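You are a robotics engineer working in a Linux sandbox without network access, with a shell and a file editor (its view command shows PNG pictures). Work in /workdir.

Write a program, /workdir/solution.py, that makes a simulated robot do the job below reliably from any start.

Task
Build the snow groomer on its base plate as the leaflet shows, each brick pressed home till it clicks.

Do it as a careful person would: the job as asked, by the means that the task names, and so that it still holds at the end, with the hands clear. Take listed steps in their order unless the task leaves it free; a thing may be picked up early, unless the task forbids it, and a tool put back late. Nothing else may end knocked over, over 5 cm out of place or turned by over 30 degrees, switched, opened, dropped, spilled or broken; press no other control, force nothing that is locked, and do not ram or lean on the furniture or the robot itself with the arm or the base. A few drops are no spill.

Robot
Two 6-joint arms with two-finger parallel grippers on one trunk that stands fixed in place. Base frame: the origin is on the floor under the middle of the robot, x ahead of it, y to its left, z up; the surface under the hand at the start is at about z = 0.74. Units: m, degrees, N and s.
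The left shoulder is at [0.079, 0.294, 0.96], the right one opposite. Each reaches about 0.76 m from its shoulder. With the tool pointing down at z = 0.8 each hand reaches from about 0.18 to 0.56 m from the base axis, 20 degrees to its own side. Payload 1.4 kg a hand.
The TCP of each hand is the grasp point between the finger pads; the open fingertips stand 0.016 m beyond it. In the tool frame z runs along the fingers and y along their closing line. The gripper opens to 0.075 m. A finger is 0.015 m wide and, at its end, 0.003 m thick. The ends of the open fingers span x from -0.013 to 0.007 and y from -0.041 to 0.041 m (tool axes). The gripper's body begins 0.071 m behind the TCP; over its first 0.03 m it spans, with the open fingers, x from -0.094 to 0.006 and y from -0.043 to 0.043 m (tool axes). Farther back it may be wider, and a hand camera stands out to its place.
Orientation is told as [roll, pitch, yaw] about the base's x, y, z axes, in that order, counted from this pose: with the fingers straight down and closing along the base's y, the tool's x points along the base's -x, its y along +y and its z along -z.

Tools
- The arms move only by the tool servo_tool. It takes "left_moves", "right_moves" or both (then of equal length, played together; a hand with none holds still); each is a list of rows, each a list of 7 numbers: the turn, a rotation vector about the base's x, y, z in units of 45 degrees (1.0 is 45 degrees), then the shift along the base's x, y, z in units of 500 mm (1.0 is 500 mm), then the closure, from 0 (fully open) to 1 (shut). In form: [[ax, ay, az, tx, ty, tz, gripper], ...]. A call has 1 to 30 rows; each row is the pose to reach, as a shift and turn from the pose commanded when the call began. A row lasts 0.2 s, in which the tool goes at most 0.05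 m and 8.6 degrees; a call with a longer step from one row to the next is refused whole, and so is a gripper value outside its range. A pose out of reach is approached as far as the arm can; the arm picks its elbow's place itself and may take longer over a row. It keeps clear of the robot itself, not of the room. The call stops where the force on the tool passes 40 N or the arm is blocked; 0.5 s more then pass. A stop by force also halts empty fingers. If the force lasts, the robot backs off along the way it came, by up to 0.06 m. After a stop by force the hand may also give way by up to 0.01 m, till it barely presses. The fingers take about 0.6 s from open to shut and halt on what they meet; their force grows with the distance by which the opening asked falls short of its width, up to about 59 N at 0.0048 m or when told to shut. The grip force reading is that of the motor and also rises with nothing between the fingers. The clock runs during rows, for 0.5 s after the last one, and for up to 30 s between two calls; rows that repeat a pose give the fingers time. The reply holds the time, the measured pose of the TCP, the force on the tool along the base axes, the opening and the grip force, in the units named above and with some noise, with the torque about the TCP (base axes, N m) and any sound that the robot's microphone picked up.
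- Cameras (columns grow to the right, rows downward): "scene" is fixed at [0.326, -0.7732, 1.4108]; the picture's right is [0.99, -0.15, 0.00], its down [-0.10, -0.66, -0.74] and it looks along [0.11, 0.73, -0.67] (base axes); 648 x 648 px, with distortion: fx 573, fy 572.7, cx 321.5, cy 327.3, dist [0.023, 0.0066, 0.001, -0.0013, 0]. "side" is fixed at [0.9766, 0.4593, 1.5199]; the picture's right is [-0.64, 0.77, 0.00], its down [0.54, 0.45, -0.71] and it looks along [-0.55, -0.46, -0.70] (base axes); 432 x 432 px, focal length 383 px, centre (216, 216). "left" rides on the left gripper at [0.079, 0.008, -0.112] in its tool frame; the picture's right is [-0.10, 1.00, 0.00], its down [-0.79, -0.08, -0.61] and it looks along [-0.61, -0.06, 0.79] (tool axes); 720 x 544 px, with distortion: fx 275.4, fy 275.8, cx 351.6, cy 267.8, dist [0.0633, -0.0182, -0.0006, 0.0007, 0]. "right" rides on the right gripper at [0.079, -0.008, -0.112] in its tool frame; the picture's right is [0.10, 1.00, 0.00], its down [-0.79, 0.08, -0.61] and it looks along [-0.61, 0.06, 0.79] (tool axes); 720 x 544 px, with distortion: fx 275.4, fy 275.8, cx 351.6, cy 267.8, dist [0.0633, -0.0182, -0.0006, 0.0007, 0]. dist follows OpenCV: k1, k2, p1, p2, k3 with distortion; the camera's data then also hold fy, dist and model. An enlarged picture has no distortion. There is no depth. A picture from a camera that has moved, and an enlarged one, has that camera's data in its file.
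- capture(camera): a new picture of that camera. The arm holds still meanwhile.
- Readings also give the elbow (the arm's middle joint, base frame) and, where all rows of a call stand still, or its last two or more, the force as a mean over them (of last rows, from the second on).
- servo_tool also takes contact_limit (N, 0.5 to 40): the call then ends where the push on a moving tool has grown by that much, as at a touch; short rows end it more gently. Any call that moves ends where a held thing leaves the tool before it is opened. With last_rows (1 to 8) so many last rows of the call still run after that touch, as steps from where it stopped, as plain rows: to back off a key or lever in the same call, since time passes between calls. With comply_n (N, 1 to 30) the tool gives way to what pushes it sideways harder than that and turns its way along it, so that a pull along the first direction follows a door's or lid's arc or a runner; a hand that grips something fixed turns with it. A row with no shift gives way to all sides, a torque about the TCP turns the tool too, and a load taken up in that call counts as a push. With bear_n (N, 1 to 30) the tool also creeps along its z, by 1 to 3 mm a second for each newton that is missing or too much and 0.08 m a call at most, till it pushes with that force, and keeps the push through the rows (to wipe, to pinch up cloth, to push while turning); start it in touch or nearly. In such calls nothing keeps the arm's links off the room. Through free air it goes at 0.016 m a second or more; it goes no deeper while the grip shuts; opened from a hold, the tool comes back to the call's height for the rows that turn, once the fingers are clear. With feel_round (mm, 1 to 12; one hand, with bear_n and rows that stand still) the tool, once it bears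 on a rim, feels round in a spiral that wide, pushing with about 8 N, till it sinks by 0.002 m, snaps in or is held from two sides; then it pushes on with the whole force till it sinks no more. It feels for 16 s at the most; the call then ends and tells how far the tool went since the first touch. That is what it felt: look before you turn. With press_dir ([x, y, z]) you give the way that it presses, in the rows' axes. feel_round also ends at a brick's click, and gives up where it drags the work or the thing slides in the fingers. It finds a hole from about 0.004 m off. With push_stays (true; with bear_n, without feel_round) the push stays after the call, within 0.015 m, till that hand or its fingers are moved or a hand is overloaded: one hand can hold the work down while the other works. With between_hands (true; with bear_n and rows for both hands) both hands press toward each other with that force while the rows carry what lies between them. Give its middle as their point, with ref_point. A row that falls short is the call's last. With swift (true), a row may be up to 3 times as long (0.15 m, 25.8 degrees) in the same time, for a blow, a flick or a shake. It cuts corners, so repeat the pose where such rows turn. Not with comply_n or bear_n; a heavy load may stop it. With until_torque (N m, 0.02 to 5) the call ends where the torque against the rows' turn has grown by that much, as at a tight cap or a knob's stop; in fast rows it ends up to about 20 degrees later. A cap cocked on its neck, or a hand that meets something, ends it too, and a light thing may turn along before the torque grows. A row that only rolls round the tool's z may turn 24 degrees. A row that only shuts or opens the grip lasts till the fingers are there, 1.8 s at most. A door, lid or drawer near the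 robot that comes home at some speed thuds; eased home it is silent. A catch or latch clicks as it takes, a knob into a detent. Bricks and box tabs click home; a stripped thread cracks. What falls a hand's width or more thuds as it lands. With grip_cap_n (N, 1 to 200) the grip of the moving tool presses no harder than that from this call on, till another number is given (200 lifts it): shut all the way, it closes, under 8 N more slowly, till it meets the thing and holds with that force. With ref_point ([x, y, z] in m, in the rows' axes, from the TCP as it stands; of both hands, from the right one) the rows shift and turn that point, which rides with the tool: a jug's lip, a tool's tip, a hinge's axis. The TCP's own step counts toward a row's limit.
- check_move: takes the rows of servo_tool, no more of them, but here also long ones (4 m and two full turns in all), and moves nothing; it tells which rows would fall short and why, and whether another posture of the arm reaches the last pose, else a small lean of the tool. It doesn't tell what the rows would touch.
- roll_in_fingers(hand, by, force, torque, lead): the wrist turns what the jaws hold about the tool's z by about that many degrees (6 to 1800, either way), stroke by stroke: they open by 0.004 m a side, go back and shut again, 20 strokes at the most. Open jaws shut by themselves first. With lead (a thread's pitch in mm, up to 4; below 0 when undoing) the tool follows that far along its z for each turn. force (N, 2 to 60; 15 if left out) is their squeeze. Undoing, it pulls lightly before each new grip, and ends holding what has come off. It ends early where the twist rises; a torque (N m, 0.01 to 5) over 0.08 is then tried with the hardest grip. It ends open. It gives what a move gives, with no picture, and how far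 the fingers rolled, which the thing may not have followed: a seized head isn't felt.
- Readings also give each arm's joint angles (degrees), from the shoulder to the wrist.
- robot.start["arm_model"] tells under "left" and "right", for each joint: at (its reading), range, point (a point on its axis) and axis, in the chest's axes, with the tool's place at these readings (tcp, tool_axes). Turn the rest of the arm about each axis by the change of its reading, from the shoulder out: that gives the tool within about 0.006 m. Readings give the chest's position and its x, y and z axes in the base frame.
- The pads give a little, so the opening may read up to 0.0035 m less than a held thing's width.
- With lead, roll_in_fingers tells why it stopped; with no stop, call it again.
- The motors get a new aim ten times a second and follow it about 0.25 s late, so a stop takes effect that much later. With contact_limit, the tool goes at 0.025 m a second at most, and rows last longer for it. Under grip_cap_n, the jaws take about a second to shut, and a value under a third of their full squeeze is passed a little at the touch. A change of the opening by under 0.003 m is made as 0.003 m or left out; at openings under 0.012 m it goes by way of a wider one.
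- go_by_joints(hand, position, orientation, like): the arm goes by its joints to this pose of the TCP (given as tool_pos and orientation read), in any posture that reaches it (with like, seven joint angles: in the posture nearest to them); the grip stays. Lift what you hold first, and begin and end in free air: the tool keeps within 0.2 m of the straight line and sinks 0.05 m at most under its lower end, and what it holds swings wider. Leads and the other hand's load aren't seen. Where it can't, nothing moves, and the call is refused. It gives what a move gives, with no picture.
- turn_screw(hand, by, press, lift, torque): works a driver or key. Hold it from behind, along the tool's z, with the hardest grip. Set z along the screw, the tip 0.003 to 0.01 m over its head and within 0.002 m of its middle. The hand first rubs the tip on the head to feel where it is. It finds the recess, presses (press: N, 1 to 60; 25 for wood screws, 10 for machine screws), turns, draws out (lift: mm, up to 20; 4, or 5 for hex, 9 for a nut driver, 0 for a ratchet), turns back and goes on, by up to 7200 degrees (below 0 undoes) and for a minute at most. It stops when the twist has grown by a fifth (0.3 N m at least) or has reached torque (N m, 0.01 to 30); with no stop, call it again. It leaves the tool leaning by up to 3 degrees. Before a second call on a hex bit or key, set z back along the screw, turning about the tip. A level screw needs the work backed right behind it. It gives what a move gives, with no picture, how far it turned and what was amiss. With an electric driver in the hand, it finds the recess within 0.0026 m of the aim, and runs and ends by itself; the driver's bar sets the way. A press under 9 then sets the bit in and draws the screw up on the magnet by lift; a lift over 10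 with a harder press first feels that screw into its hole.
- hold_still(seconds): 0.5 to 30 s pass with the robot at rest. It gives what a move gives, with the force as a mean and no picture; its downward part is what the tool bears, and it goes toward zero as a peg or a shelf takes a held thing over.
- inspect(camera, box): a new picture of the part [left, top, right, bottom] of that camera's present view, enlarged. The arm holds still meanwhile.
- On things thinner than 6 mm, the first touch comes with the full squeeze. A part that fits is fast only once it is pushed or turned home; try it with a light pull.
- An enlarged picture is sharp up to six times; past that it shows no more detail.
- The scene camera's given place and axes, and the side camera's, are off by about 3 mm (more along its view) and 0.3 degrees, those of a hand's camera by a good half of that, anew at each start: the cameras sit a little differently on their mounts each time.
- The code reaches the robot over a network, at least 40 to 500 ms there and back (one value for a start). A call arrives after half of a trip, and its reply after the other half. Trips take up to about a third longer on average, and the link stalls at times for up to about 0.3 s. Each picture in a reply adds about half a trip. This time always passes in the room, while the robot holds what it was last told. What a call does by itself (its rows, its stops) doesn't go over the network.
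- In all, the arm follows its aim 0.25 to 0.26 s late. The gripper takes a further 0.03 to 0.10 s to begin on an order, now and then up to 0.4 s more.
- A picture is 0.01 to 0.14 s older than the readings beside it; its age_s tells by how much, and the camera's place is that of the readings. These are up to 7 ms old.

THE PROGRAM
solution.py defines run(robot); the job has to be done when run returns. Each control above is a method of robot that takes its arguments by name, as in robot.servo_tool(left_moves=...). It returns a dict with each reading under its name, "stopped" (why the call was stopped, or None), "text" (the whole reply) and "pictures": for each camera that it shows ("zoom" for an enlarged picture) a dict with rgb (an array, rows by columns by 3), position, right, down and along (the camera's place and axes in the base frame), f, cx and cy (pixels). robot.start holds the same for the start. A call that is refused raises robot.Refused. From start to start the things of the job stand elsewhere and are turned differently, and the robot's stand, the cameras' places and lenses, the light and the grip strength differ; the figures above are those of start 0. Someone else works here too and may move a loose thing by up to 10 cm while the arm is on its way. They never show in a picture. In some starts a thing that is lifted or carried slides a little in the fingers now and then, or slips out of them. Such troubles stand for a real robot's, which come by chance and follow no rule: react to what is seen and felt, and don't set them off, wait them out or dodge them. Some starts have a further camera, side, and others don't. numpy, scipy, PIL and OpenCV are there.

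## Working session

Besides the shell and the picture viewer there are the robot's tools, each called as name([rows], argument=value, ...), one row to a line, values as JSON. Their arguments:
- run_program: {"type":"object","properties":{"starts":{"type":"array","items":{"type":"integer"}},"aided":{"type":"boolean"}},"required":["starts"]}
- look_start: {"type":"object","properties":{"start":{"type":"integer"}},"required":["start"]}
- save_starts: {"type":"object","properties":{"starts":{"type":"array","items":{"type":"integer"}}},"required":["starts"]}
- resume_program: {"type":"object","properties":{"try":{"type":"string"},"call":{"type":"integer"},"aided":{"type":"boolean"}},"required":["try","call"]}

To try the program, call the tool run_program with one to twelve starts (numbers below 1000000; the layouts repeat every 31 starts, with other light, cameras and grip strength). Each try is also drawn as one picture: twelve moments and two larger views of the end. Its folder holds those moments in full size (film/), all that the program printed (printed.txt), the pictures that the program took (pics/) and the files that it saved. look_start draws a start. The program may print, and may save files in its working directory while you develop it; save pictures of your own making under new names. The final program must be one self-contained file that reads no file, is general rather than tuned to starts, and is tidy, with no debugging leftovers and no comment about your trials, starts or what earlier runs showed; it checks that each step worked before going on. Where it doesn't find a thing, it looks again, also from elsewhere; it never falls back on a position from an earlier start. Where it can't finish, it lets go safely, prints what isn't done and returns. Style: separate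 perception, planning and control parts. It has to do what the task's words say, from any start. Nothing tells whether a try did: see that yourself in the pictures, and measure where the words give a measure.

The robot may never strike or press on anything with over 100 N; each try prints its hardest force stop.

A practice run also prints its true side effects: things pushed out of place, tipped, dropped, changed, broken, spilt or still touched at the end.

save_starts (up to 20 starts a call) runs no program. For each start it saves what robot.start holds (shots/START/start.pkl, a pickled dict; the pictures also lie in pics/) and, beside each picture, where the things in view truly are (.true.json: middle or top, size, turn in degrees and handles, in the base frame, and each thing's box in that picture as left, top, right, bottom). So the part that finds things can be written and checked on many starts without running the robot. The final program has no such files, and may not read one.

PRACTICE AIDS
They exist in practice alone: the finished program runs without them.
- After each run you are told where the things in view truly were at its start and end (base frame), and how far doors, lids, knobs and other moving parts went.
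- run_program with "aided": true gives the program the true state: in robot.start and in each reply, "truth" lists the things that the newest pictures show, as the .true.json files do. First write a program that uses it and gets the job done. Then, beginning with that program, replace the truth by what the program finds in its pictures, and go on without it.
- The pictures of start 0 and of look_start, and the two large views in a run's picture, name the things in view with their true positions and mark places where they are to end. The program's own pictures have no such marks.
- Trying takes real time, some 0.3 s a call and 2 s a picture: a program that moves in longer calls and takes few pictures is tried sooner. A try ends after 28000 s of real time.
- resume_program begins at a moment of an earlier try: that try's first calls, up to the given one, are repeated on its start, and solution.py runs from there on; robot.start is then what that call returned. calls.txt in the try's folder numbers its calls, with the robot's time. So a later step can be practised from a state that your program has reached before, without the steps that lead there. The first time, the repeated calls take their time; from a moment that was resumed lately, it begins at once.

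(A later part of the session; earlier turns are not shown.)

```bash
cd /workdir; cat src/f_plan.py src/h_arm.py
```

```text
# ======================================================================================
# Planning: what is where, and how much room it leaves
# ======================================================================================

@dataclass(eq=False)
class Brick:
    shape: Shape
    pose: np.ndarray
    shades: list = field(default_factory=list)


class Mat:
    """The part of the table that has been seen to be bare mat, with the holes that things make filled in."""

    CELL = 0.005

    def __init__(self):
        axes = [np.arange(low, high, self.CELL) for low, high in WORK_AREA.T]
        self.cells = np.stack(np.meshgrid(*axes, indexing="ij"), -1)
        self.seen = np.zeros(self.cells.shape[:2], bool)
        self.inset = np.zeros(self.seen.shape)

    def add(self, view, colours, table):
        points = np.dstack([self.cells, np.full(self.seen.shape, table)])
        pixels = view.project(points)
        self.seen |= morph(view.inside(pixels) & view.at(colours.mat, pixels), cv2.MORPH_OPEN, 3)
        whole = morph(np.pad(self.seen, 40), cv2.MORPH_CLOSE, 0.17 / self.CELL)
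        self.inset = cv2.distanceTransform(whole.astype(np.uint8), cv2.DIST_L2, 5)[40:-40, 40:-40] * self.CELL

    def depth(self, points):
        """How far inside the mat's edge the points are."""
        index = np.round((points[..., :2] - WORK_AREA[0]) / self.CELL).astype(int).clip(0, np.array(self.seen.shape) - 1)
        return self.inset[index[..., 0], index[..., 1]]


class World:
    """What the robot knows of the table and the things on it."""

    def __init__(self):
        self.table, self.mat = TABLE, Mat()
        self.plate, self.plate_lost = None, False
        self.loose, self.built, self.in_hand = [], [], None

    def model(self):
        """The plate and what is built on it, in the plate's frame."""
        return alone(BASE_PLATE) + [(seat.shape, seat.pose) for seat in self.built]

    def bricks(self, without=None):
        return [(brick.shape, brick.pose) for brick in self.loose if brick is not without]

    def things(self, without=None):
        model = [] if self.plate is None else [(shape, self.plate @ pose) for shape, pose in self.model()]
        return model + self.bricks(without)

    def to_build(self):
        return [seat for seat in LEAFLET if seat not in self.built]

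    def missing(self):
        """The shapes that are still needed and whose places aren't known."""
        shapes = [seat.shape for seat in self.to_build()]
        for brick in filter(None, self.loose + [self.in_hand]):
            shapes.remove(brick.shape)
        return shapes

    def add(self, finds):
        """Takes in the finds that stand for missing bricks, best first."""
        for find in sorted(finds, key=lambda find: -find.score):
            fitting = [shape for shape in self.missing() if alike(shape, find.shape)]
            if fitting and all(gap(brick.pose, find.pose)[0] > 0.014 for brick in self.loose):
                self.loose.append(Brick(fitting[0], self.level(find.pose), [find.shade]))
        self.name_by_shade()

    def lookalikes(self):
        """The loose bricks that only their shade tells apart."""
        return [brick for brick in self.loose if alike(brick.shape, GREY_2X4)]

    def name_by_shade(self):
        bricks = self.lookalikes()
        shapes = [shape for shape in self.missing() + [brick.shape for brick in bricks] if alike(shape, GREY_2X4)]
        if bricks:
            misfit = np.subtract.outer([np.median(b.shades) for b in bricks], [SHADES[s.colour] for s in shapes]) ** 2
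            for i, j in zip(*linear_sum_assignment(misfit)):
                bricks[i].shape = shapes[j]

    def level(self, pose):
        """The pose as it must be for a thing that stands on the table."""
        return upright(*pose[:2, 3], self.table, yaw_of(pose))


class Blocks:
    """Upright boxes that stand for things, two for each: one for its body and one for its studs."""

    def __init__(self, things):
        rows = []
        for shape, pose in things:
            if tilt_of(pose) < 0.08:
                low, high = shape.studs.min(0), shape.studs.max(0)
                x, y, top = apply(pose, (low + high) / 2)
                rows.append([*pose[:2, 3], yaw_of(pose), *shape.half, top])
                rows.append([x, y, yaw_of(pose), *((high - low)[:2] / 2 + STUD_RADIUS), top + STUD_HEIGHT])
            else:
                points = apply(pose, shape.outline)
                centre, sides, angle = cv2.minAreaRect(points[:, :2].astype(np.float32))
                rows += [[*centre, np.radians(angle), sides[0] / 2, sides[1] / 2, points[:, 2].max()]] * 2
        rows = np.array(rows).reshape(-1, 6)
        self.centre, self.yaw, self.half, self.top = rows[:, :2], rows[:, 2], rows[:, 3:5], rows[:, 5]

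    def beside(self, points):
        """The level distance from each point to each box."""
        x, y = np.moveaxis(points[..., None, :2] - self.centre, -1, 0)
        cos, sin = np.cos(self.yaw), np.sin(self.yaw)
        return np.hypot(np.maximum(abs(x * cos + y * sin) - self.half[:, 0], 0),
                        np.maximum(abs(y * cos - x * sin) - self.half[:, 1], 0))

    def room(self, points):
        """The distance, sideways or upward, from each point to each box."""
        return np.maximum(self.beside(points), points[..., 2:] - self.top)

    def lift(self, points, aside):
        """How far the points have to rise to be over every box that is within `aside` of them."""
        return np.where(self.beside(points) < aside, self.top - points[:, 2:], -1).max(initial=-1)


@functools.lru_cache(None)
def footing(shape):
    """Points all round the underside of a shape."""
    return shape.points[shape.on_body & (shape.points[:, 2] < 0.001)][::2]


def route(arm, start, goal, points, world, over):
    """Poses that take the hand up, across and down; `points` ride with the tool and pass over all things."""
    ends = arm.joints(np.array([start, goal]))
    if np.isnan(ends).any():
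        return [goal]
    ends += arm.offsets(ends)
    count = 1 + int(max(gap(start, goal)[0] / 0.025, np.degrees(abs(ends[1] - ends[0]).max()) / 6))
    blocks, poses, needed = Blocks(world.things()), [], world.table + BRICK + STUD_HEIGHT + over
    for share in np.linspace(0, 1, count + 1):
        pose = arm.kinematics.forward(ends[0] + share * (ends[1] - ends[0]))
        pose[2, 3] = start[2, 3] + share * (goal - start)[2, 3]
        swept = apply(pose, points)
        poses.append((pose, swept[:, 2].min()))
        needed = max(needed, swept[:, 2].min() + blocks.lift(swept, 0.02) + over)
    across = [within_reach(arm, raised(pose, max(0, needed - lowest))) for pose, lowest in poses]
    return across[:1] + across + across[-1:] + [goal]


def within_reach(arm, pose):
    """The pose itself, or the nearest one toward the arm's base that the arm reaches."""
    inward = unit(np.r_[arm.base - pose[:2, 3], 0])
    for distance in np.arange(0, 0.05, 0.004):
        if arm.margin(shifted(pose, inward * distance)) > 0:
            return shifted(pose, inward * distance)
    return pose


def stance(arm, azimuth, radius, height, tilt, spin=0):
    """A tool pose given round the arm's base; angles in degrees."""
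    azimuth, tilt, spin = np.radians([azimuth, tilt, spin])
    position = np.r_[arm.base + radius * np.array([np.cos(azimuth), np.sin(azimuth)]), TABLE + height]
    return frame(position, tool_rotation(azimuth, tilt) @ turn(UP * spin))


def calibration_poses(arm, plate, count):
    """Poses of widely differing joint angles from which the hand's camera has a clear view of the plate."""
    inward = -np.sign(arm.base[1])
    poses = np.array([stance(arm, inward * azimuth, *rest) for azimuth in (-25, 0, 20, 40)
                      for rest in itertools.product((0.22, 0.33, 0.44), (0.14, 0.24), (-15, 5, 25, 45), range(-90, 91, 30))])
    corners, good = apply(plate, BASE_PLATE.corners), []
    for pose in poses[arm.margin(poses) > 10]:
        camera = pose @ arm.true_mount()
        x, y, z = apply(inv(camera), corners).T
        sight = camera[:3, 3] - plate[:3, 3]
        if (z > 0.05).all() and (abs(x / z) < 1.0).all() and (abs(y / z + 0.5) < 0.33).all() \
                and unit(sight)[2] > 0.4 and apply(pose, HAND)[:, 2].min() > TABLE + 0.12:
            good.append(pose)
    if not good:
        return []
    joints = arm.joints(np.array(good)) * [1, 1, 1, 1, 1, 0.4]
    chosen = [int(np.argmin([np.linalg.norm((pose - plate)[:3, 3]) for pose in good]))]
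    while len(chosen) < min(count, len(good)):
        chosen.append(int(np.linalg.norm(joints[:, None] - joints[chosen], axis=2).min(1).argmax()))
    return [good[i] for i in sorted(chosen, key=lambda i: joints[i, 5])]


# ======================================================================================
# Control: moving and looking with one arm
# ======================================================================================

class Link:
    """Passes calls to the robot and keeps its newest readings."""

    def __init__(self, robot):
        self.robot, self.readings = robot, dict(robot.start)
        self.clicks = 0

    def call(self, name, **arguments):
        reply = getattr(self.robot, name)(**arguments)
        self.readings.update(reply)
        self.clicks += sum(line.count("click") for line in reply["text"].splitlines() if line.startswith("heard"))
        return reply


def zoom_box(view, points, least, most_zoom=5.5):
    """A box of the view's proportions round these points, no smaller than `least` pixels across."""
    pixels = view.project(points).clip(0, view.size)
    low, high = pixels.min(0), pixels.max(0)
    share = np.clip(max(((high - low) / view.size).max(), least / view.size[0]), 1 / most_zoom, 1)
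    half = view.size * share / 2
    middle = np.clip((low + high) / 2, half, view.size - half)
    return [int(round(edge)) for edge in np.r_[middle - half, middle + half]]


class Camera:
    def __init__(self, link, name):
        self.link, self.name = link, name
        self.lens = View(link.readings["pictures"][name])

    def look(self, points=None, least=0):
        """A new picture, enlarged round the points if any are given."""
        if points is None:
            return View(self.link.call("capture", camera=self.name)["pictures"][self.name])
        box = zoom_box(self.lens, points, least)
        return View(self.link.call("inspect", camera=self.name, box=box)["pictures"]["zoom"])


class Arm(Camera):
    """One arm and its camera. Poses given to it and told by it are true ones, as far as its errors are known."""

    ROW_SHIFT, ROW_TURN = 0.04, np.radians(7.5)
    STIFFNESS, WRIST_STIFFNESS = 1500, 15       # N/m and N m/rad

    def __init__(self, link, name):
        super().__init__(link, name)
        kinematics = Kinematics(link.readings["arm_model"][name], np.array(link.readings["chest position"]))
        self.model = ArmModel(kinematics, inv(self.read) @ self.lens.told)
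        self.closure = 0.0

    def __repr__(self):
        return self.name + " hand"

    def reading(self, what):
        return self.link.readings[f"{self.name}_{what}"]

    @property
    def read(self):
        rotation = Rotation.from_euler("xyz", self.reading("orientation"), degrees=True).as_matrix()
        return frame(self.reading("tool_pos"), rotation @ TOOL_DOWN)

    @property
    def q(self):
        return np.radians(self.reading("joint angles"))[self.model.kinematics.used]

    @property
    def opening(self):
        return float(self.reading("opening"))

    @property
    def force(self):
        return np.array(self.reading("contact_force"))

    @property
    def torque(self):
        return np.array(self.reading("wrist_torque"))

    @property
    def pose(self):
        return self.model.correction(self.q) @ self.read

    def as_read(self, pose):
        """What the readings will tell when the hand truly has this pose."""
        q = self.model.joints(pose)
        return inv(self.model.correction(self.q if np.isnan(q).any() else q)) @ pose

    def play(self, reads, **options):
        """Sends a list of read poses as the rows of one call."""
        now = self.read
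        rows = [[*(np.degrees(rotvec(p[:3, :3] @ now[:3, :3].T)) / 45), *((p - now)[:3, 3] / 0.5), self.closure]
                for p in reads]
        return self.link.call("servo_tool", **{self.name + "_moves": np.array(rows).tolist()}, **options)

    def rows_through(self, reads, row_shift):
        rows, start = [], self.read
        for goal in reads:
            distance, angle = gap(start, goal)
            count = int(np.ceil(max(distance / row_shift, angle / self.ROW_TURN, 1e-9)))
            rows += [between(start, goal, k / count) for k in range(1, count + 1)]
            start = goal
        return rows

    def move(self, *goals, row_shift=ROW_SHIFT, **options):
        """Goes through the poses in straight lines; ends early where a call is stopped."""
        rows = self.rows_through([self.as_read(goal) for goal in goals], row_shift)
        while True:
            reply = self.play(rows[:30], **options)
            if len(rows) <= 30 or reply["stopped"] or "out of reach" in reply["text"]:
                return reply
            rows = self.rows_through(rows[30:], row_shift * 1.01)

    def bear(self, force, rows, **options):
        """Creeps down till it pushes with that force; `rows` are read poses, or their number to stand still."""
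        reads = [self.read] * rows if isinstance(rows, int) else rows
        return self.play(reads, bear_n=force, press_dir=(-UP).tolist(), **options)

    def ease(self):
        """Takes the push off."""
        return self.play([raised(self.read, np.clip(self.force[2], 0, 40) / self.STIFFNESS)])

    def set_opening(self, opening):
        """The opening that the next rows will ask for."""
        self.closure = float(np.clip(1 - opening / OPEN, 0, 1))

    def grip(self, opening, **options):
        self.set_opening(opening)
        return self.play([self.read], **options)

    def placed(self, view):
        """Puts a view of this hand's camera where it truly was."""
        view.tool = self.model.correction(view.q) @ view.read
        view.pose, view.leeway = view.tool @ self.model.true_mount(), self.model.leeway
        return view

    def mounted(self, view):
        """Places a new view and marks what the hand hides in it."""
        mount = self.model.true_mount()
        view.q, view.read = self.q, view.told @ inv(self.model.mount)
        self.placed(view)
        view.blockers = [hull_planes(apply(inv(mount), block)) for block in hand_blocks(self.opening, 0.001)]
        view.hand_mask = np.any([silhouette(view, apply(view.tool, block))
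                                 for block in hand_blocks(self.opening, 0.004)], axis=0)
        return view

    def look(self, points=None, least=0):
        self.lens.pose = self.pose @ self.model.true_mount()
        return self.mounted(super().look(points, least))
```

```bash
cd /workdir; cat src/g_grasps.py
```

```text
# ======================================================================================
# Planning: how to hold a brick
# ======================================================================================

TILTS = (-30, -20, -10, 0, 10, 20, 30, 35, 40, 45, 50, 55)
PAD = box_points((-0.0075, 0, TIP - 0.03), (0.007, 0, TIP), 0.001)
STUD_PAIR = PITCH + 2 * STUD_RADIUS


@dataclass(eq=False)
class Grasp:
    pose: np.ndarray            # the tool in the brick's frame once the fingers are shut
    approach: np.ndarray        # the same before they shut; a brick that is taken askew turns in them
    width: float
    opening: float
    cost: float
    pressing: float             # the further cost of pressing the brick home with it
    touch: bool                 # the fingertips are set down on a face before they shut

    @property
    def bearing(self):
        return tuple(np.round(self.approach[:3, :3], 2).flat)

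    @property
    def release(self):
        return min(self.opening, self.width + 0.006)


def finger_pose(tilt, low, top):
    """The tool with its lowest corner at `low` and the part of its pads below `top` centred on the origin."""
    rotation = tool_rotation(0, np.radians(tilt))
    pad = PAD @ rotation.T
    z = low - pad[:, 2].min()
    return frame((-pad[pad[:, 2] + z <= top, 0].mean(), 0, z), rotation)


def make_grasp(heading, place, tilt, low, top, width, spare, cost, pressing, touch, skew=0):
    centre, fingers = upright(0, 0, 0, heading) @ frame((*place, 0)), finger_pose(tilt, low, top)
    opening = min(OPEN, width / np.cos(skew) + 0.02 * abs(np.tan(skew)) + spare)
    pressing += 0.5 * (tilt / 10) ** 2 if abs(tilt) <= 30 else np.inf
    return Grasp(centre @ fingers, centre @ upright(0, 0, 0, skew) @ fingers, width, opening,
                 cost + (tilt / 40) ** 2, pressing, touch)


def side_grasps(shape):
    for heading in np.arange(0, 2 * np.pi - 0.01, np.pi / (6 if shape.form == "round" else 2)):
        lengthwise = abs(np.cos(heading)) > 0.5
        length, width = 2 * (shape.half if lengthwise else shape.half[::-1])
        top = LIP if shape.form == "slope" and not lengthwise else shape.height
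        if width > OPEN - 0.008:
            continue
        ends = [0] + [side * (length / 2 - 0.012) for side in (-1, 1) if length > 0.05]
        for tilt, low, along, spare in itertools.product(TILTS, (0.004, 0.0085) if top > LIP else (0.0015,), ends, (0.02, 0.01)):
            cost = 0.4 * (spare < 0.015) + 0.5 * (width > 0.05) + 0.2 * (low > 0.005) + 20 * abs(along) + (top < shape.height)
            pressing = np.inf if along or top < shape.height else 0
            yield make_grasp(heading, (along, 0), tilt, low, top, width, spare, cost, pressing, False)
            if tilt >= 45 and low < 0.005 and spare > 0.015 and width < 0.05 and shape.form != "round":
                for skew in np.radians([-30, -15, 15, 30]):
                    yield make_grasp(heading, (along, 0), tilt, low, top, width, spare - 0.006,
                                     cost + 1 + 4 * abs(skew), np.inf, False, skew)


def stud_grasps(shape):
    """Grasps across two rows of studs: upright fingers span two studs of each row, tilted ones take one."""
    for heading in np.arange(4) * np.pi / 2:
        studs = np.round(apply(upright(0, 0, 0, -heading), shape.studs)[:, :2], 4)
        columns, rows = np.unique(studs[:, 0]), np.unique(studs[:, 1])
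        for tilt in TILTS:
            stops = columns if abs(tilt) > 10 else (columns[1:] + columns[:-1]) / 2
            for place in itertools.product(stops, (rows[1:] + rows[:-1]) / 2):
                off = np.linalg.norm(place)
                if shape is BASE_PLATE or off < 0.02:
                    yield make_grasp(heading, place, tilt, shape.height, shape.height + STUD_HEIGHT, STUD_PAIR, 0.004,
                                     1.5 + 10 * off + 2 * (len(rows) > 2), 0 if off < 0.001 else np.inf, True)


@functools.lru_cache(None)
def grasps_of(shape):
    found = list(side_grasps(shape)) + list(stud_grasps(shape) if shape in (BASE_PLATE, RED_2X6, RED_PLATE) else ())
    return [grasp for grasp in found if apply(grasp.pose, HAND)[:, 2].min() > 0.011]


def reach_cost(arm, poses):
    """Grows as poses, or those a little over them, come near the ends of the arm's reach."""
    margin = np.minimum(arm.margin(poses), arm.margin(raised(poses, 0.04)))
    return np.where(margin > 2, (np.maximum(16 - margin, 0) / 8) ** 2, np.inf)


def spare_room(blocks, pose, grasp, opening):
    """For each thing, how much more room it leaves the hand than that needs; the need grows away from the tips."""
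    points = hand_points(grasp.width, opening)
    need = 0.001 + 0.05 * (TIP - points[:, 2:])
    room = blocks.room(apply(raised(pose, 0.0015 * grasp.touch), points)) - need
    return room.min(0).reshape(-1, 2).min(1)


def crowding(spare):
    return float(((0.01 - spare.clip(0, 0.01)) / 0.01).max(initial=0) ** 2) * 2


@functools.lru_cache(None)
def built_before(seat):
    return Blocks(alone(BASE_PLATE) + [(s.shape, s.pose) for s in LEAFLET[:LEAFLET.index(seat)]])


@functools.lru_cache(None)
def seat_grasps(seat):
    """The grasps that can press a brick home at this seat, as (grasp, the brick's place on the plate, cost)."""
    found = []
    for grasp in grasps_of(seat.shape):
        for place in seat.pose @ seat.shape.turns if np.isfinite(grasp.pressing) else ():
            spare = spare_room(built_before(seat), place @ grasp.pose, grasp, grasp.release).min()
            if spare > 0:
                found.append((grasp, place, grasp.pressing + 0.7 * (1 - min(spare / 0.002, 1))))
    return found


def one_per_bearing(options, bearing, cost):
    """The cheapest of the options for each bearing, cheapest first."""
    best = {}
    for option in sorted(options, key=cost):
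        best.setdefault(bearing(option), option)
    return list(best.values())


# ======================================================================================
# Planning: what to do next
# ======================================================================================

RELAY = 3.0     # the cost of setting a brick down and taking it up again


@dataclass
class Hold:
    """A way to take a thing; the bricks in `blockers` have to be moved first."""
    cost: float
    arm: ArmModel
    grasp: Grasp
    blockers: list = field(default_factory=list)


@dataclass
class Step:
    """Take the brick to the goal: a pose on the table or, with a seat, on the plate. With no brick, drag the plate."""
    cost: float
    hold: Hold
    brick: Brick
    goal: np.ndarray
    seat: Seat = None


def plate_path(start, goal, count):
    """Poses from the start to one goal or to each of a stack of them."""
    goal = np.asarray(goal)[..., None, :, :]
    share = np.linspace(0, 1, count)
    yaw = yaw_of(start) + share * wrap(np.arctan2(goal[..., 1, 0], goal[..., 0, 0]) - yaw_of(start))
    return level_poses(start[:3, 3] + share[:, None] * (goal - start)[..., :3, 3], yaw)


def level_poses(positions, yaws):
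    positions, yaws = np.broadcast_arrays(positions, np.asarray(yaws)[..., None])
    poses = np.zeros(positions.shape[:-1] + (4, 4))
    poses[..., 0, 0] = poses[..., 1, 1] = np.cos(yaws[..., 0])
    poses[..., 1, 0], poses[..., 0, 1] = np.sin(yaws[..., 0]), -np.sin(yaws[..., 0])
    poses[..., :3, 3], poses[..., 2, 2], poses[..., 3, 3] = positions, 1, 1
    return poses


def carried(poses, points):
    """The points as they lie for each pose of a stack."""
    return points @ np.swapaxes(poses[..., :3, :3], -1, -2) + poses[..., None, :3, 3]


class Planner:
    """Chooses the next step: bring the plate within reach, clear a brick away, bring one nearer or build it in."""

    YAWS = np.radians(np.arange(0, 360, 15))

    def __init__(self, arms, world):
        self.arms, self.world = arms, world
        self.site = None        # where the plate is to be dragged
        self.shunned = {}       # further costs of bearings that failed, by (arm, shape, bearing)

    def shun(self, step):
        key = (step.hold.arm, step.brick and step.brick.shape, step.hold.grasp.bearing)
        self.shunned[key] = self.shunned.get(key, 0) + 1.0

    def next_step(self):
        """The next step, or None if there is no way on."""
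        world = self.world
        if self.site is None:
            self.site = self.choose_site()
        if self.site is None:
            return None
        if max(np.array(gap(self.site, world.plate)) / (0.015, 0.15)) > 1:
            return self.toward_site()
        self.site = world.plate
        seat = world.to_build()[0]
        steps = [self.fetch(brick, seat) for brick in world.loose if brick.shape is seat.shape]
        step = min(filter(None, steps), key=lambda s: s.cost, default=None)
        return step and self.unblocked(step)

    def spots(self, step):
        axes = [np.arange(low, high, step) for low, high in WORK_AREA.T]
        return np.stack(np.meshgrid(*axes, [self.world.table], indexing="ij"), -1).reshape(-1, 3)

    def distance(self, points):
        """From the nearest arm's base."""
        return np.min([np.linalg.norm(points[..., :2] - arm.base, axis=-1) for arm in self.arms], axis=0)

    # ---- the plate

    def building_cost(self, plates):
        total = np.zeros(len(plates))
        for seat in self.world.to_build():
            alive, best = np.flatnonzero(np.isfinite(total)), np.full(len(plates), np.inf)
            options = [option for option in seat_grasps(seat) if np.allclose(option[1], seat.pose)]
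            for grasp, place, cost in one_per_bearing(options, lambda o: o[0].bearing, lambda o: o[0].cost + o[2]):
                for arm in self.arms:
                    near = alive[(np.linalg.norm(plates[alive, :2, 3] - arm.base, axis=1) < 0.62)
                                 & (best[alive] > grasp.cost + cost)]
                    best[near] = np.minimum(best[near], grasp.cost + cost + reach_cost(arm, plates[near] @ place @ grasp.pose))
            total += best
        return total

    def in_the_way(self, sites):
        """For each site, which loose bricks the plate would come too near on its way there."""
        paths, found = plate_path(self.world.plate, sites, 7), []
        for brick in self.world.loose:
            points = apply(brick.pose, brick.shape.corners[::1 + 3 * (brick.shape.form == "round")])
            local = (np.r_[points, [points.mean(0)]] - paths[..., None, :3, 3]) @ paths[..., :3, :3]
            apart = np.linalg.norm((abs(local[..., :2]) - BASE_PLATE.half).clip(0), axis=-1).min(-1)
            found.append(apart.min(-1) < np.minimum(0.02, apart[..., 0] - 0.003))
        return np.array(found, bool).reshape(-1, len(sites)).T

    def choose_site(self):
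        """The pose of the plate that weighs easy building best against the work of getting it there."""
        plate, spots = self.world.plate, self.spots(0.02)
        spots = spots[(np.linalg.norm(spots - plate[:3, 3], axis=1) < 0.35) & (self.distance(spots) < 0.56)
                      & (self.world.mat.depth(spots) > BASE_PLATE.half[1])]
        sites = level_poses(spots[:, None], self.YAWS).reshape(-1, 4, 4)
        sites = sites[abs(wrap(np.arctan2(sites[:, 1, 0], sites[:, 0, 0]) - yaw_of(plate))) < np.radians(95)]
        depth = self.world.mat.depth(carried(plate_path(plate, sites, 7), footing(BASE_PLATE)[::8])).min(-1)
        sites = np.r_[[plate], sites[(depth[:, -1] > 0.012) & (depth.min(1) >= np.minimum(0.01, depth[:, 0] - 0.004))]]
        swing = np.linalg.norm((sites - plate)[:, :3, 0], axis=1)
        cost = 10 * np.linalg.norm((sites - plate)[:, :3, 3], axis=1) + swing + 0.6 * RELAY * self.in_the_way(sites).sum(1)
        cost[1:] += RELAY
        ends = [np.eye(4)] + [upright(0, 0, 0, np.pi)] * (not self.world.built)
        costs = np.array([cost + self.building_cost(sites @ end) for end in ends])
        end, index = np.unravel_index(costs.argmin(), costs.shape)
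        self.world.plate = plate @ ends[end]
        return sites[index] @ ends[end] if np.isfinite(costs.min()) else None

    def swept(self):
        """Points that the plate will pass over."""
        points = box_points((*-BASE_PLATE.half, 0), (*BASE_PLATE.half, 0), 0.025)
        return carried(plate_path(self.world.plate, self.site, 7), points).reshape(-1, 3)

    def toward_site(self):
        world = self.world
        bricks = list(itertools.compress(world.loose, self.in_the_way(self.site[None])[0]))
        if bricks:
            steps = [self.clear(brick, np.zeros((0, 3))) for brick in bricks]
            step = min(filter(None, steps), key=lambda s: s.cost, default=None)
            return step and self.unblocked(step)
        path, grasps, options = plate_path(world.plate, self.site, 9), grasps_of(BASE_PLATE), []
        for arm in self.arms:
            costs = np.maximum.accumulate(reach_cost(arm, path @ np.array([g.pose for g in grasps])[:, None]), axis=1)
            for grasp, cost in zip(grasps, costs):
                last = np.isfinite(cost).sum() - 1
                if last > 1:
                    options.append((cost[last] + grasp.cost + 3 * (len(path) - 1 - last)
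                                    + self.shunned.get((arm, None, grasp.bearing), 0), arm, grasp, last))
        built, loose = Blocks(world.model()[1:]), Blocks(world.bricks())
        for cost, arm, grasp, last in sorted(options, key=lambda option: option[0]):
            if spare_room(built, grasp.pose, grasp, grasp.opening).min(initial=1) > 0.003 and all(
                    spare_room(loose, pose @ grasp.pose, grasp, grasp.opening).min(initial=1) > 0.003 for pose in path[:last + 1]):
                return Step(cost, Hold(cost, arm, grasp), None, path[last])

    # ---- the bricks

    def obstacles(self, brick):
        """Blocks for all other things, and a function that turns the room among them into a cost and blockers."""
        blocks, others = Blocks(self.world.things(brick)), [b for b in self.world.loose if b is not brick]
        fixed = len(self.world.model())

        def judge(pose, grasp, opening, among=slice(None)):
            spare = spare_room(blocks, pose, grasp, opening)
            blockers = list(itertools.compress(others, spare[fixed:] < 0.001))
            if spare[:fixed][among].min(initial=1) < 0:
                return np.inf, []
            return crowding(np.r_[spare[:fixed][among], spare[fixed:]]) + 1.5 * RELAY * len(blockers), blockers

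        return blocks, judge

    def holds(self, brick):
        grasps, judge, found = grasps_of(brick.shape), self.obstacles(brick)[1], []
        poses = brick.pose @ np.array([grasp.approach for grasp in grasps])
        for arm in self.arms:
            for grasp, pose, cost in zip(grasps, poses, reach_cost(arm, poses)):
                if np.isfinite(cost):
                    more, blockers = judge(pose, grasp, grasp.opening)
                    cost += more + grasp.cost + self.shunned.get((arm, brick.shape, grasp.bearing), 0)
                    found += [Hold(cost, arm, grasp, blockers)] * bool(np.isfinite(cost))
        return found

    def seatings(self, seat):
        """The ways to press a brick home with the plate at its site: (cost, place) by (arm, grasp)."""
        options, found = seat_grasps(seat), {}
        poses = self.site @ np.array([place @ grasp.pose for grasp, place, _ in options])
        for arm in self.arms:
            for (grasp, place, cost), more in zip(options, reach_cost(arm, poses)):
                if cost + more < found.get((arm, grasp), [np.inf])[0]:
                    found[arm, grasp] = cost + more, place
        return found

    def fetch(self, brick, seat):
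        """The brick's next step on its way to the seat."""
        holds, seatings, steps = self.holds(brick), self.seatings(seat), []
        judge = self.obstacles(brick)[1]
        for hold in holds:
            if (hold.arm, hold.grasp) in seatings:
                cost, place = seatings[hold.arm, hold.grasp]
                more, blockers = judge(self.site @ place @ hold.grasp.pose, hold.grasp, hold.grasp.release, slice(0))
                both = Hold(hold.cost, hold.arm, hold.grasp, hold.blockers + blockers)
                steps.append(Step(hold.cost + cost + more, both, brick, place, seat))
        if min([step.cost for step in steps], default=np.inf) > RELAY:
            steps.append(self.relay(brick, holds, seatings, np.zeros((0, 3))))
        return min(filter(None, steps), key=lambda step: step.cost, default=None)

    def clear(self, brick, keep_out, holds=None):
        """A step that takes the brick off the plate's way and the given points, to where it is handy later."""
        seat = next(seat for seat in self.world.to_build() if seat.shape is brick.shape)
        return self.relay(brick, holds or self.holds(brick), self.seatings(seat), keep_out, haste=0.3)

    def unblocked(self, step, keep_out=np.zeros((0, 3)), depth=3):
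        """The step itself, or one that moves a brick that is in its way."""
        if not step.hold.blockers:
            return step
        grasp, poses = step.hold.grasp, [step.brick.pose] + ([self.site @ step.goal] if step.seat else [])
        points = np.vstack([apply(pose @ grasp.approach, hand_points(grasp.width, grasp.opening)) for pose in poses])
        keep_out = np.r_[keep_out, points[points[:, 2] < self.world.table + 0.045]]
        steps = [self.clear(brick, keep_out) for brick in step.hold.blockers] if depth else []
        step = min(filter(None, steps), key=lambda s: s.cost, default=None)
        return step and self.unblocked(step, keep_out, depth - 1)

    def free_spots(self, brick, blocks, keep_out):
        """Spots on the mat with room for the brick, and what their crowding costs."""
        spots = self.spots(0.02)
        spots = spots[(self.world.mat.depth(spots) > brick.shape.radius + 0.012) & (self.distance(spots) < 0.6)]
        taken = np.r_[keep_out, self.swept()]
        apart = np.minimum(blocks.beside(spots).min(1),
                           np.linalg.norm(spots[:, None, :2] - taken[:, :2], axis=2).min(1) - 0.015) - brick.shape.radius
        free = apart > 0.012
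        return spots[free], 2 * (1 - np.minimum(apart[free] / 0.045, 1)) ** 2

    def relay(self, brick, holds, seatings, keep_out, haste=1.0):
        """The best step that sets the brick down elsewhere; `haste` weighs how handy it then lies for its seat."""
        blocks, judge = self.obstacles(brick)
        spots, crowded = self.free_spots(brick, blocks, keep_out)
        poses = level_poses(spots[:, None], self.YAWS).reshape(-1, 4, 4)
        finals = one_per_bearing(seatings, lambda key: (key[0], key[1].bearing), lambda key: seatings[key][0] + key[1].cost)
        if not len(poses) or not finals:
            return None
        onward = 2.5 * RELAY + 40 * np.maximum(np.linalg.norm(poses[:, :2, 3] - finals[0][0].base, axis=1) - 0.42, 0)
        after = np.full(len(poses), -1)
        for index, (arm, grasp) in enumerate(finals[:40]):
            least = seatings[arm, grasp][0] + grasp.cost
            near = np.flatnonzero((np.linalg.norm(poses[:, :2, 3] - arm.base, axis=1) < 0.62) & (onward > least))
            cost = least + reach_cost(arm, poses[near] @ grasp.pose)
            after[near[cost < onward[near]]] = index
            onward[near] = np.minimum(onward[near], cost)
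        base = RELAY + haste * onward + np.repeat(crowded, len(self.YAWS)) + 2 * np.linalg.norm((poses - brick.pose)[:, :2, 3], axis=1)
        best = None
        for hold in one_per_bearing(holds, lambda h: (h.arm, h.grasp.bearing), lambda h: h.cost)[:30]:
            near = np.flatnonzero((np.linalg.norm(poses[:, :2, 3] - hold.arm.base, axis=1) < 0.62)
                                  & (base + hold.cost < (best.cost if best else np.inf)))
            costs = base[near] + hold.cost + reach_cost(hold.arm, poses[near] @ hold.grasp.pose)
            for cost, index in sorted(zip(costs, near))[:40]:
                if cost >= (best.cost if best else np.inf):
                    break
                more, blockers = judge(poses[index] @ hold.grasp.pose, hold.grasp, hold.grasp.opening)
                if after[index] >= 0:
                    grasp = finals[after[index]][1]
                    more += haste * judge(poses[index] @ grasp.pose, grasp, grasp.opening)[0]
                if not blockers and cost + more < (best.cost if best else np.inf):
                    best = Step(cost + more, hold, brick, poses[index])
        return best
```

```bash
cd /workdir; cat src/i_work.py src/j_job.py
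```

```text
# ======================================================================================
# Control: taking, setting down and pressing home
# ======================================================================================

class Mishap(Exception):
    """A step went wrong; what the world no longer knows has been struck from it."""


@dataclass
class Load:
    brick: Brick
    grasp: Grasp
    held: np.ndarray        # the brick's pose in the tool's frame
    score: float = 1.0


class Hand(Arm):
    """An arm with its skills. Each looks before it acts, checks the outcome and raises Mishap if that is wrong."""

    def __init__(self, link, name, world):
        super().__init__(link, name)
        self.world, self.load, self.parked = world, None, False

    def hold(self, load):
        self.load, self.world.in_hand = load, load and load.brick

    def mounted(self, view):
        view = super().mounted(view)
        if self.load:
            view.hand_mask |= covered(view, [(self.load.brick.shape, view.tool @ self.load.held)], 0.003)
        return view

    # ---- getting about

    def checked(self, reply):
        if self.load and ("left the tool" in reply["text"] or self.opening < self.load.grasp.width - 0.006):
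            brick = self.load.brick
            self.hold(None)
            raise Mishap(f"the {brick.shape} slipped out of the {self}")
        return reply

    def go(self, goal, over=0.012):
        """Goes up, across and down to the goal, clear of all known things."""
        points = hand_points(0.03, OPEN)
        if self.load:
            points = np.r_[points, apply(self.load.held, footing(self.load.brick.shape))]
        self.parked = False
        poses = route(self.model, self.pose, goal, points, self.world, over)
        if self.checked(self.move(*poses, row_shift=0.026 if self.load else self.ROW_SHIFT))["stopped"]:
            raise Mishap(f"the {self} was stopped on its way")

    def park(self):
        if not self.parked:
            self.go(stance(self.model, 25 * np.sign(self.model.base[1]), 0.24, 0.26, 15), 0.04)
            self.parked = True

    def rise(self, height):
        return self.checked(self.move(within_reach(self.model, raised(self.pose, height)), row_shift=0.015))

    def lower(self, goal, short):
        """Goes down to the goal gently; tells whether something held it up by more than `short`."""
        for limit in (10, 18):
            if not self.checked(self.move(goal, row_shift=0.005, contact_limit=limit))["stopped"] or self.force[2] > 6:
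                break
        return (self.pose - goal)[2, 3] > short

    # ---- taking

    def aim(self, pose, grasp, locate):
        """Hovers over a thing till a look confirms where it is; returns its pose as this hand sees it."""
        over = 0.016 if grasp.touch else 0.028
        self.set_opening(grasp.opening)
        self.go(raised(pose @ grasp.approach, over + 0.008))
        for span in (0.016, 0.005, 0.004):
            pose = locate(pose, span)
            hover = raised(pose @ grasp.approach, over)
            if span < 0.01 and np.linalg.norm((hover - self.pose)[:2, 3]) < 0.003:
                break
            self.move(hover)
        return pose

    def straddle(self, pose, grasp, locate):
        """Sets the fingertips down on the face beside two rows of studs; returns the thing's pose then."""
        target = pose @ grasp.approach
        self.move(raised(target, -0.0025), row_shift=0.005)
        for _ in range(6):
            pose = locate(pose, 0.004)
            target = pose @ grasp.approach
            miss = (self.pose - target)[:3, 3]
            if miss[2] < 0.0012 and abs(miss @ target[:3, 1]) < 0.0022 and np.linalg.norm(miss[:2]) < 0.003:
                return pose
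            target = shifted(target, miss * [0.3, 0.3, 0])
            self.move(raised(self.pose, 0.01), raised(target, 0.01), raised(target, -0.0025), row_shift=0.005)
        self.rise(0.03)
        raise Mishap(f"the {self} doesn't get its fingertips down beside the studs")

    def take(self, pose, grasp, locate):
        """Shuts the fingers on a thing that `locate` finds near this pose; returns its pose in the tool's frame."""
        pose = self.aim(pose, grasp, locate)
        if grasp.touch:
            pose = self.straddle(pose, grasp, locate)
        elif self.lower(pose @ grasp.approach, 0.0045):
            self.rise(0.03)
            raise Mishap(f"the {self} touched something on its way down")
        self.grip(0)
        width = self.opening
        if not -0.0042 < width - grasp.width < 0.002:
            self.grip(grasp.opening)
            self.rise(0.035)
            raise Mishap(f"the {self} shut at {width * 1000:.0f} mm instead of {grasp.width * 1000:.0f} mm")
        held = inv(self.pose) @ pose @ grasp.approach @ inv(grasp.pose)
        held[1, 3] = inv(grasp.pose)[1, 3]
        return held

    def pick(self, brick, grasp):
        world, shape = self.world, brick.shape

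        def locate(pose, span):
            view = self.look(apply(pose, shape.outline * (1 + (span + 0.004) / shape.half.min() * np.r_[1, 1, 0])), 150)
            pose, score = fit_near(view, shape, pose, span, world.things(brick))
            if score < 0.45:
                world.loose.remove(brick)
                raise Mishap(f"the {shape} isn't where it was")
            brick.pose = world.level(pose)
            return pose

        held = self.take(brick.pose, grasp, locate)
        world.loose.remove(brick)
        self.hold(Load(brick, grasp, held))
        self.rise(0.03)
        self.look_at_load()

    def look_at_load(self, more=np.zeros((0, 3))):
        """Measures how the brick sits in the fingers, in a view that also shows the further points."""
        load = self.load
        view = self.look(np.r_[apply(self.pose @ load.held, load.brick.shape.outline * 1.3), more], 150)
        held, score = fit_held(view, load.brick.shape, load.held, load.score)
        if score < 0.35:
            raise Mishap(f"the {load.brick.shape} doesn't show in the {self} as it should")
        load.held, load.score = held, score
        return view

    # ---- setting down

    def let_go(self, opening):
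        self.hold(None)
        self.ease()
        self.grip(opening)
        self.rise(0.04)

    def put(self, goal):
        load = self.load
        self.go(raised(goal, 0.03) @ inv(load.held))
        self.look_at_load()
        if self.lower(goal @ inv(load.held), 0.01):
            self.rise(0.03)
            raise Mishap(f"something is in the way of the {load.brick.shape}")
        self.checked(self.bear(5, 6))
        load.brick.pose = self.world.level(self.pose @ load.held)
        self.world.loose.append(load.brick)
        self.let_go(load.grasp.opening)

    # ---- the plate

    def locate_plate(self, pose, span, view=None, others=()):
        world = self.world
        view = view or self.look(apply(pose, BASE_PLATE.corners), 300)
        pose, score = fit_model(view, world.model(), pose, [*others, *world.bricks()], span)
        if score < (0.5 if span > 0.004 else 0.35):
            world.plate_lost = True
            raise Mishap("the base plate isn't where it was")
        world.plate = world.level(pose)
        return pose

    def drag(self, grasp, goal):
        """Slides the plate over the mat by two rows of its studs."""
        world = self.world
        held = self.take(world.plate, grasp, lambda pose, span: self.locate_plate(pose, 0.6 * span))
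        slack = inv(world.plate) @ self.pose @ held
        reply = self.move(*(plate_path(world.plate, goal, 9)[1:] @ slack @ inv(held)), row_shift=0.012)
        world.plate = world.level(self.pose @ held)
        self.let_go(grasp.opening)
        self.locate_plate(world.plate, 0.008)
        if reply["stopped"]:
            raise Mishap("the base plate didn't slide all the way")


class Insertion:
    """Brings the brick in a hand over its place, lines it up by sight and presses it till it clicks."""

    HOVER = STUD_HEIGHT + 0.003
    FEEL = 8

    def __init__(self, hand, seat, place):
        self.hand, self.world, self.seat, self.place = hand, hand.world, seat, place
        self.load, self.plate = hand.load, hand.world.plate
        self.clicks = hand.link.clicks

    @property
    def clicked(self):
        return self.hand.link.clicks > self.clicks

    def tool_for(self, shift):
        """The tool's pose with the brick shifted so from its place, in the plate's axes."""
        return self.plate @ shifted(self.place, shift) @ inv(self.load.held)

    def measure(self, span=0.003):
        """Looks at brick and plate in one picture; returns the brick's pose from its place."""
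        reach = 0.045 if span < 0.004 else 0.1
        around = (self.place[:2, 3] + box_points((-reach, -reach), (reach, reach))).clip(-BASE_PLATE.half, BASE_PLATE.half)
        view = self.hand.look_at_load(apply(self.plate, np.c_[around, [THIN] * len(around)]))
        brick = view.tool @ self.load.held
        self.plate = self.hand.locate_plate(self.plate, span, view, [(self.seat.shape, brick)])
        return inv(self.plate @ self.place) @ brick

    def offset(self, error):
        """How far, sideways, the worst socket of the brick is from its stud."""
        sockets = self.seat.shape.studs * [1, 1, 0]
        return np.linalg.norm((apply(error, sockets) - sockets)[:, :2], axis=1).max()

    def way_in(self):
        """The shift at which the brick is over its neighbours and clear of their walls."""
        blocks, foot = built_before(self.seat), apply(raised(self.place, self.HOVER), footing(self.seat.shape))
        asides = sorted(box_points((-0.003, -0.003), (0.003, 0.003), 0.0029), key=np.linalg.norm)
        aside = max(asides, key=lambda a: min(blocks.room(foot + np.r_[a, 0]).min().round(4), 0.0028))
        return np.r_[aside, self.HOVER + max(blocks.lift(foot, 0.012), 0)]

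    def approach(self):
        hand, shift = self.hand, self.way_in()
        hand.go(self.tool_for(shift + UP * 0.013))
        self.measure(0.009)
        if spare_room(built_before(self.seat), self.place @ inv(self.load.held), self.load.grasp,
                      self.load.grasp.release).min() < -0.0015:
            raise Mishap(f"the {self.seat.shape} sits in the fingers so that they would meet the model")
        for _ in range(4):
            if shift[2] > self.HOVER + 0.004:
                hand.checked(hand.move(self.tool_for(shift + UP * 0.004), row_shift=0.006))
                self.measure()
            if not hand.lower(self.tool_for(np.r_[shift[:2], self.HOVER]), 0.0045):
                return
            hand.rise(0.012)
            self.measure()
        hand.rise(0.03)
        raise Mishap(f"the {self.seat.shape} touches something on its way in")

    def line_up(self, error):
        """Brings the brick about over its studs. The joints stick, so a small miss is only partly made up for."""
        hand = self.hand
        for _ in range(3):
            askew = self.offset(frame(rotation=error[:3, :3])) > 0.0004 or tilt_of(error) > np.radians(1.2)
            if self.offset(error) < 0.0013 and not askew:
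                break
            goal = self.tool_for(UP * np.clip(error[2, 3], self.HOVER - 0.001, self.HOVER + 0.002))
            hand.checked(hand.move(between(hand.pose, goal, 0.75), row_shift=0.006))
            error = self.measure()

    def on_studs(self, error):
        return self.clicked or error[2, 3] < 0.0034 and self.offset(error) < 0.0007

    def engage(self):
        """Gets the brick's sockets onto the studs; tells whether they hold."""
        hand, error = self.hand, self.measure()
        for _ in range(8):
            self.line_up(error)
            hand.checked(hand.bear(25, 5, feel_round=self.FEEL))
            if self.clicked or self.on_studs(self.measure()):
                return True
            hand.ease()
            hand.rise(0.005)
            error = self.measure()
            if self.on_studs(error):
                return True
        return False

    def press(self):
        """Pushes till it clicks. The arm bends under the push, so the hand turns till it bears on the brick's middle."""
        hand, total = self.hand, np.zeros(3)
        for attempt in range(6):
            if self.clicked:
                break
            middle = (hand.read @ self.load.held)[:3, 3]
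            torque = (hand.torque + np.cross(hand.read[:3, 3] - middle, hand.force)) * [1, 1, 0]
            vector = torque / hand.WRIST_STIFFNESS * (attempt > 0)
            hand.checked(hand.bear(30, [turned(hand.read, vector * min(k / 8, 1), middle) for k in range(1, 13)]))
            total += vector
        if not self.clicked:
            self.measure()
            hand.checked(hand.play([raised(hand.read, -0.001 * k) for k in range(1, 16)]))
        back = turned(hand.read, -total, (hand.read @ self.load.held)[:3, 3])
        hand.play([between(hand.read, raised(back, max(hand.force[2] - 4, 0) / hand.STIFFNESS), k / 3) for k in (1, 2, 3)])

    def tamp(self):
        """Presses on the brick's top with the shut fingertips."""
        hand, shape = self.hand, self.seat.shape
        brick = self.plate @ self.place
        rotation = (brick @ self.load.grasp.pose)[:3, :3]
        tips = PAD @ rotation.T
        tip = tips[tips[:, 2] < tips[:, 2].min() + 0.001].mean(0)
        hand.grip(0)
        along = np.ptp(shape.studs, axis=0) * [0, 0.3, 0]
        for spot in shape.studs.mean(0) + np.outer([0, 1, -1, 0], along):
            if not self.clicked:
                hand.move(frame(apply(brick, spot) + UP * 0.012 - tip, rotation))
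                hand.bear(30, 18)
                hand.ease()
                hand.rise(0.015)
        hand.rise(0.02)

    def run(self):
        hand, grasp = self.hand, self.load.grasp
        self.approach()
        if not self.engage():
            hand.rise(0.04)
            raise Mishap(f"the {self.seat.shape} doesn't go onto its studs")
        self.press()
        wide = spare_room(built_before(self.seat), self.place @ inv(self.load.held), grasp, grasp.opening).min() > 0
        hand.let_go(grasp.opening if wide else grasp.release)
        self.world.built.append(self.seat)
        if not self.clicked:
            self.tamp()
        if not self.clicked:
            print(f"the {self.seat.shape} didn't click")


# ======================================================================================
# The job
# ======================================================================================

class Job:
    def __init__(self, robot):
        link = Link(robot)
        self.world = World()
        self.hands = [Hand(link, name, self.world) for name in ("right", "left")]
        self.fixed = [Camera(link, name) for name in ("scene", "side") if name in robot.start["pictures"]]
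        self.planner = Planner([hand.model for hand in self.hands], self.world)
        self.active = self.hands[0]

    def use(self, hand):
        """Gives the table to one hand, or to none."""
        for other in self.hands:
            if other is not hand:
                other.park()
        self.active = hand or self.active
        return hand

    def calibrate(self):
        """Each hand looks at the plate from several postures, which tells where it truly is for given readings."""
        world, sightings = self.world, []

        def sight(hand, pose, wides):
            hand.go(pose, 0.06)
            wides.append(hand.look())
            found = find_plate(hand, wides[-1], world)
            if found:
                plate, view = found
                sightings.append(Sighting(hand.model, view.q, view.read, inv(view.pose) @ plate))
                world.plate = calibrate(sightings)
                world.table = world.plate[2, 3]
            return found

        views = [camera.lens for camera in self.fixed]
        for hand in self.hands:
            self.use(hand)
            wides, inward = [], -np.sign(hand.model.base[1])
            if not any(sight(hand, stance(hand.model, inward * azimuth, radius, 0.3, 25), wides)
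                       for azimuth, radius in ((0, 0.22), (20, 0.3), (35, 0.36), (-15, 0.36))):
                raise Mishap(f"the {hand} finds no base plate")
            for pose in calibration_poses(hand.model, world.plate, 5):
                sight(hand, pose, wides)
            hand.model.tips = find_fingertips(wides, hand.model.mount, hand.opening)
            world.plate = calibrate(sightings)
            hand.model.leeway = np.array([0.03, 0.03, 0.01, 0.02, 0.02, 0.2])
            self.look_round(hand, stance(hand.model, 0, 0.22, 0.32, 22), own_side=True)
            views += map(hand.placed, wides)
        return views

    def compare_shades(self, views):
        """Glare and shadows mislead in any one view, so black, grey and white are told apart over many."""
        for view in views:
            for brick, shade in shades_in(view, self.world.lookalikes(), self.world.table).items():
                brick.shades.append(shade)
        self.world.name_by_shade()

    def look_round(self, camera, pose=None, own_side=False):
        """Brings the world up to date with what one camera sees."""
        world = self.world
        self.use(None if pose is None else camera)
        if pose is not None:
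            camera.go(pose, 0.04)
        wide = camera.look()
        colours = Colours(wide, world.table)
        world.mat.add(wide, colours, world.table)
        if world.plate_lost:
            found = find_plate(camera, wide, world)
            if not found:
                return
            world.plate, world.plate_lost, self.planner.site = world.level(found[0]), False, None
        world.loose[:] = [brick for brick in world.loose if not is_gone(wide, colours, brick.shape, brick.pose)]
        finds = find_bricks(camera, wide, colours, world, lambda spot: not own_side or spot[1] * camera.model.base[1] > -0.005)
        world.add(finds)

    def take_stock(self):
        """Looks from one place after another till the plate and all bricks that are still needed are found."""
        hands = sorted(self.hands, key=lambda hand: hand is not self.active)
        places = [(hand, stance(hand.model, 0, 0.22, 0.32, 22)) for hand in hands] + [(camera, None) for camera in self.fixed]
        places += [(hand, stance(hand.model, -np.sign(hand.model.base[1]) * azimuth, radius, height, tilt))
                   for radius, height, tilt in ((0.38, 0.24, 35), (0.24, 0.18, 5), (0.48, 0.16, 40))
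                   for hand in hands for azimuth in (25, -5, -30)]
        for camera, pose in places:
            self.look_round(camera, pose)
            if not self.world.plate_lost and not self.world.missing():
                return

    def hand_of(self, step):
        return self.use(next(hand for hand in self.hands if hand.model is step.hold.arm))

    def carry_out(self, step):
        hand = self.hand_of(step)
        if step.brick is None:
            hand.drag(step.hold.grasp, step.goal)
            return
        hand.pick(step.brick, step.hold.grasp)
        if step.seat:
            Insertion(hand, step.seat, step.goal).run()
        else:
            hand.put(step.goal)

    def set_aside(self, hand):
        load = hand.load
        grasp = Grasp(inv(load.held), inv(load.held), load.grasp.width, load.grasp.opening, 0, np.inf, load.grasp.touch)
        load.brick.pose = self.world.level(hand.pose @ load.held)
        step = self.planner.clear(load.brick, np.zeros((0, 3)), [Hold(0, hand.model, grasp)])
        hand.put(step.goal)

    def build(self):
        world, doubt, mishaps = self.world, False, 0
        for _ in range(90):
            step = None
            if not world.to_build() or mishaps > 8:
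                return
            try:
                if self.active.load:
                    if world.plate_lost:
                        self.take_stock()
                    self.set_aside(self.use(next(hand for hand in self.hands if hand.load)))
                if doubt or world.plate_lost or world.to_build()[0].shape in world.missing():
                    self.take_stock()
                doubt, step = False, self.planner.next_step()
                if step is None:
                    print("no way on")
                    return
                self.carry_out(step)
            except Mishap as mishap:
                print(mishap)
                doubt, mishaps = True, mishaps + 1
                if step:
                    self.planner.shun(step)

    def run(self):
        views = self.calibrate()
        if self.world.missing():
            self.take_stock()
        self.compare_shades(views)
        self.build()
        self.use(None)
        for seat in self.world.to_build():
            print(f"not done: step {seat.step}, the {seat.shape}")


def run(robot):
    Job(robot).run()
```

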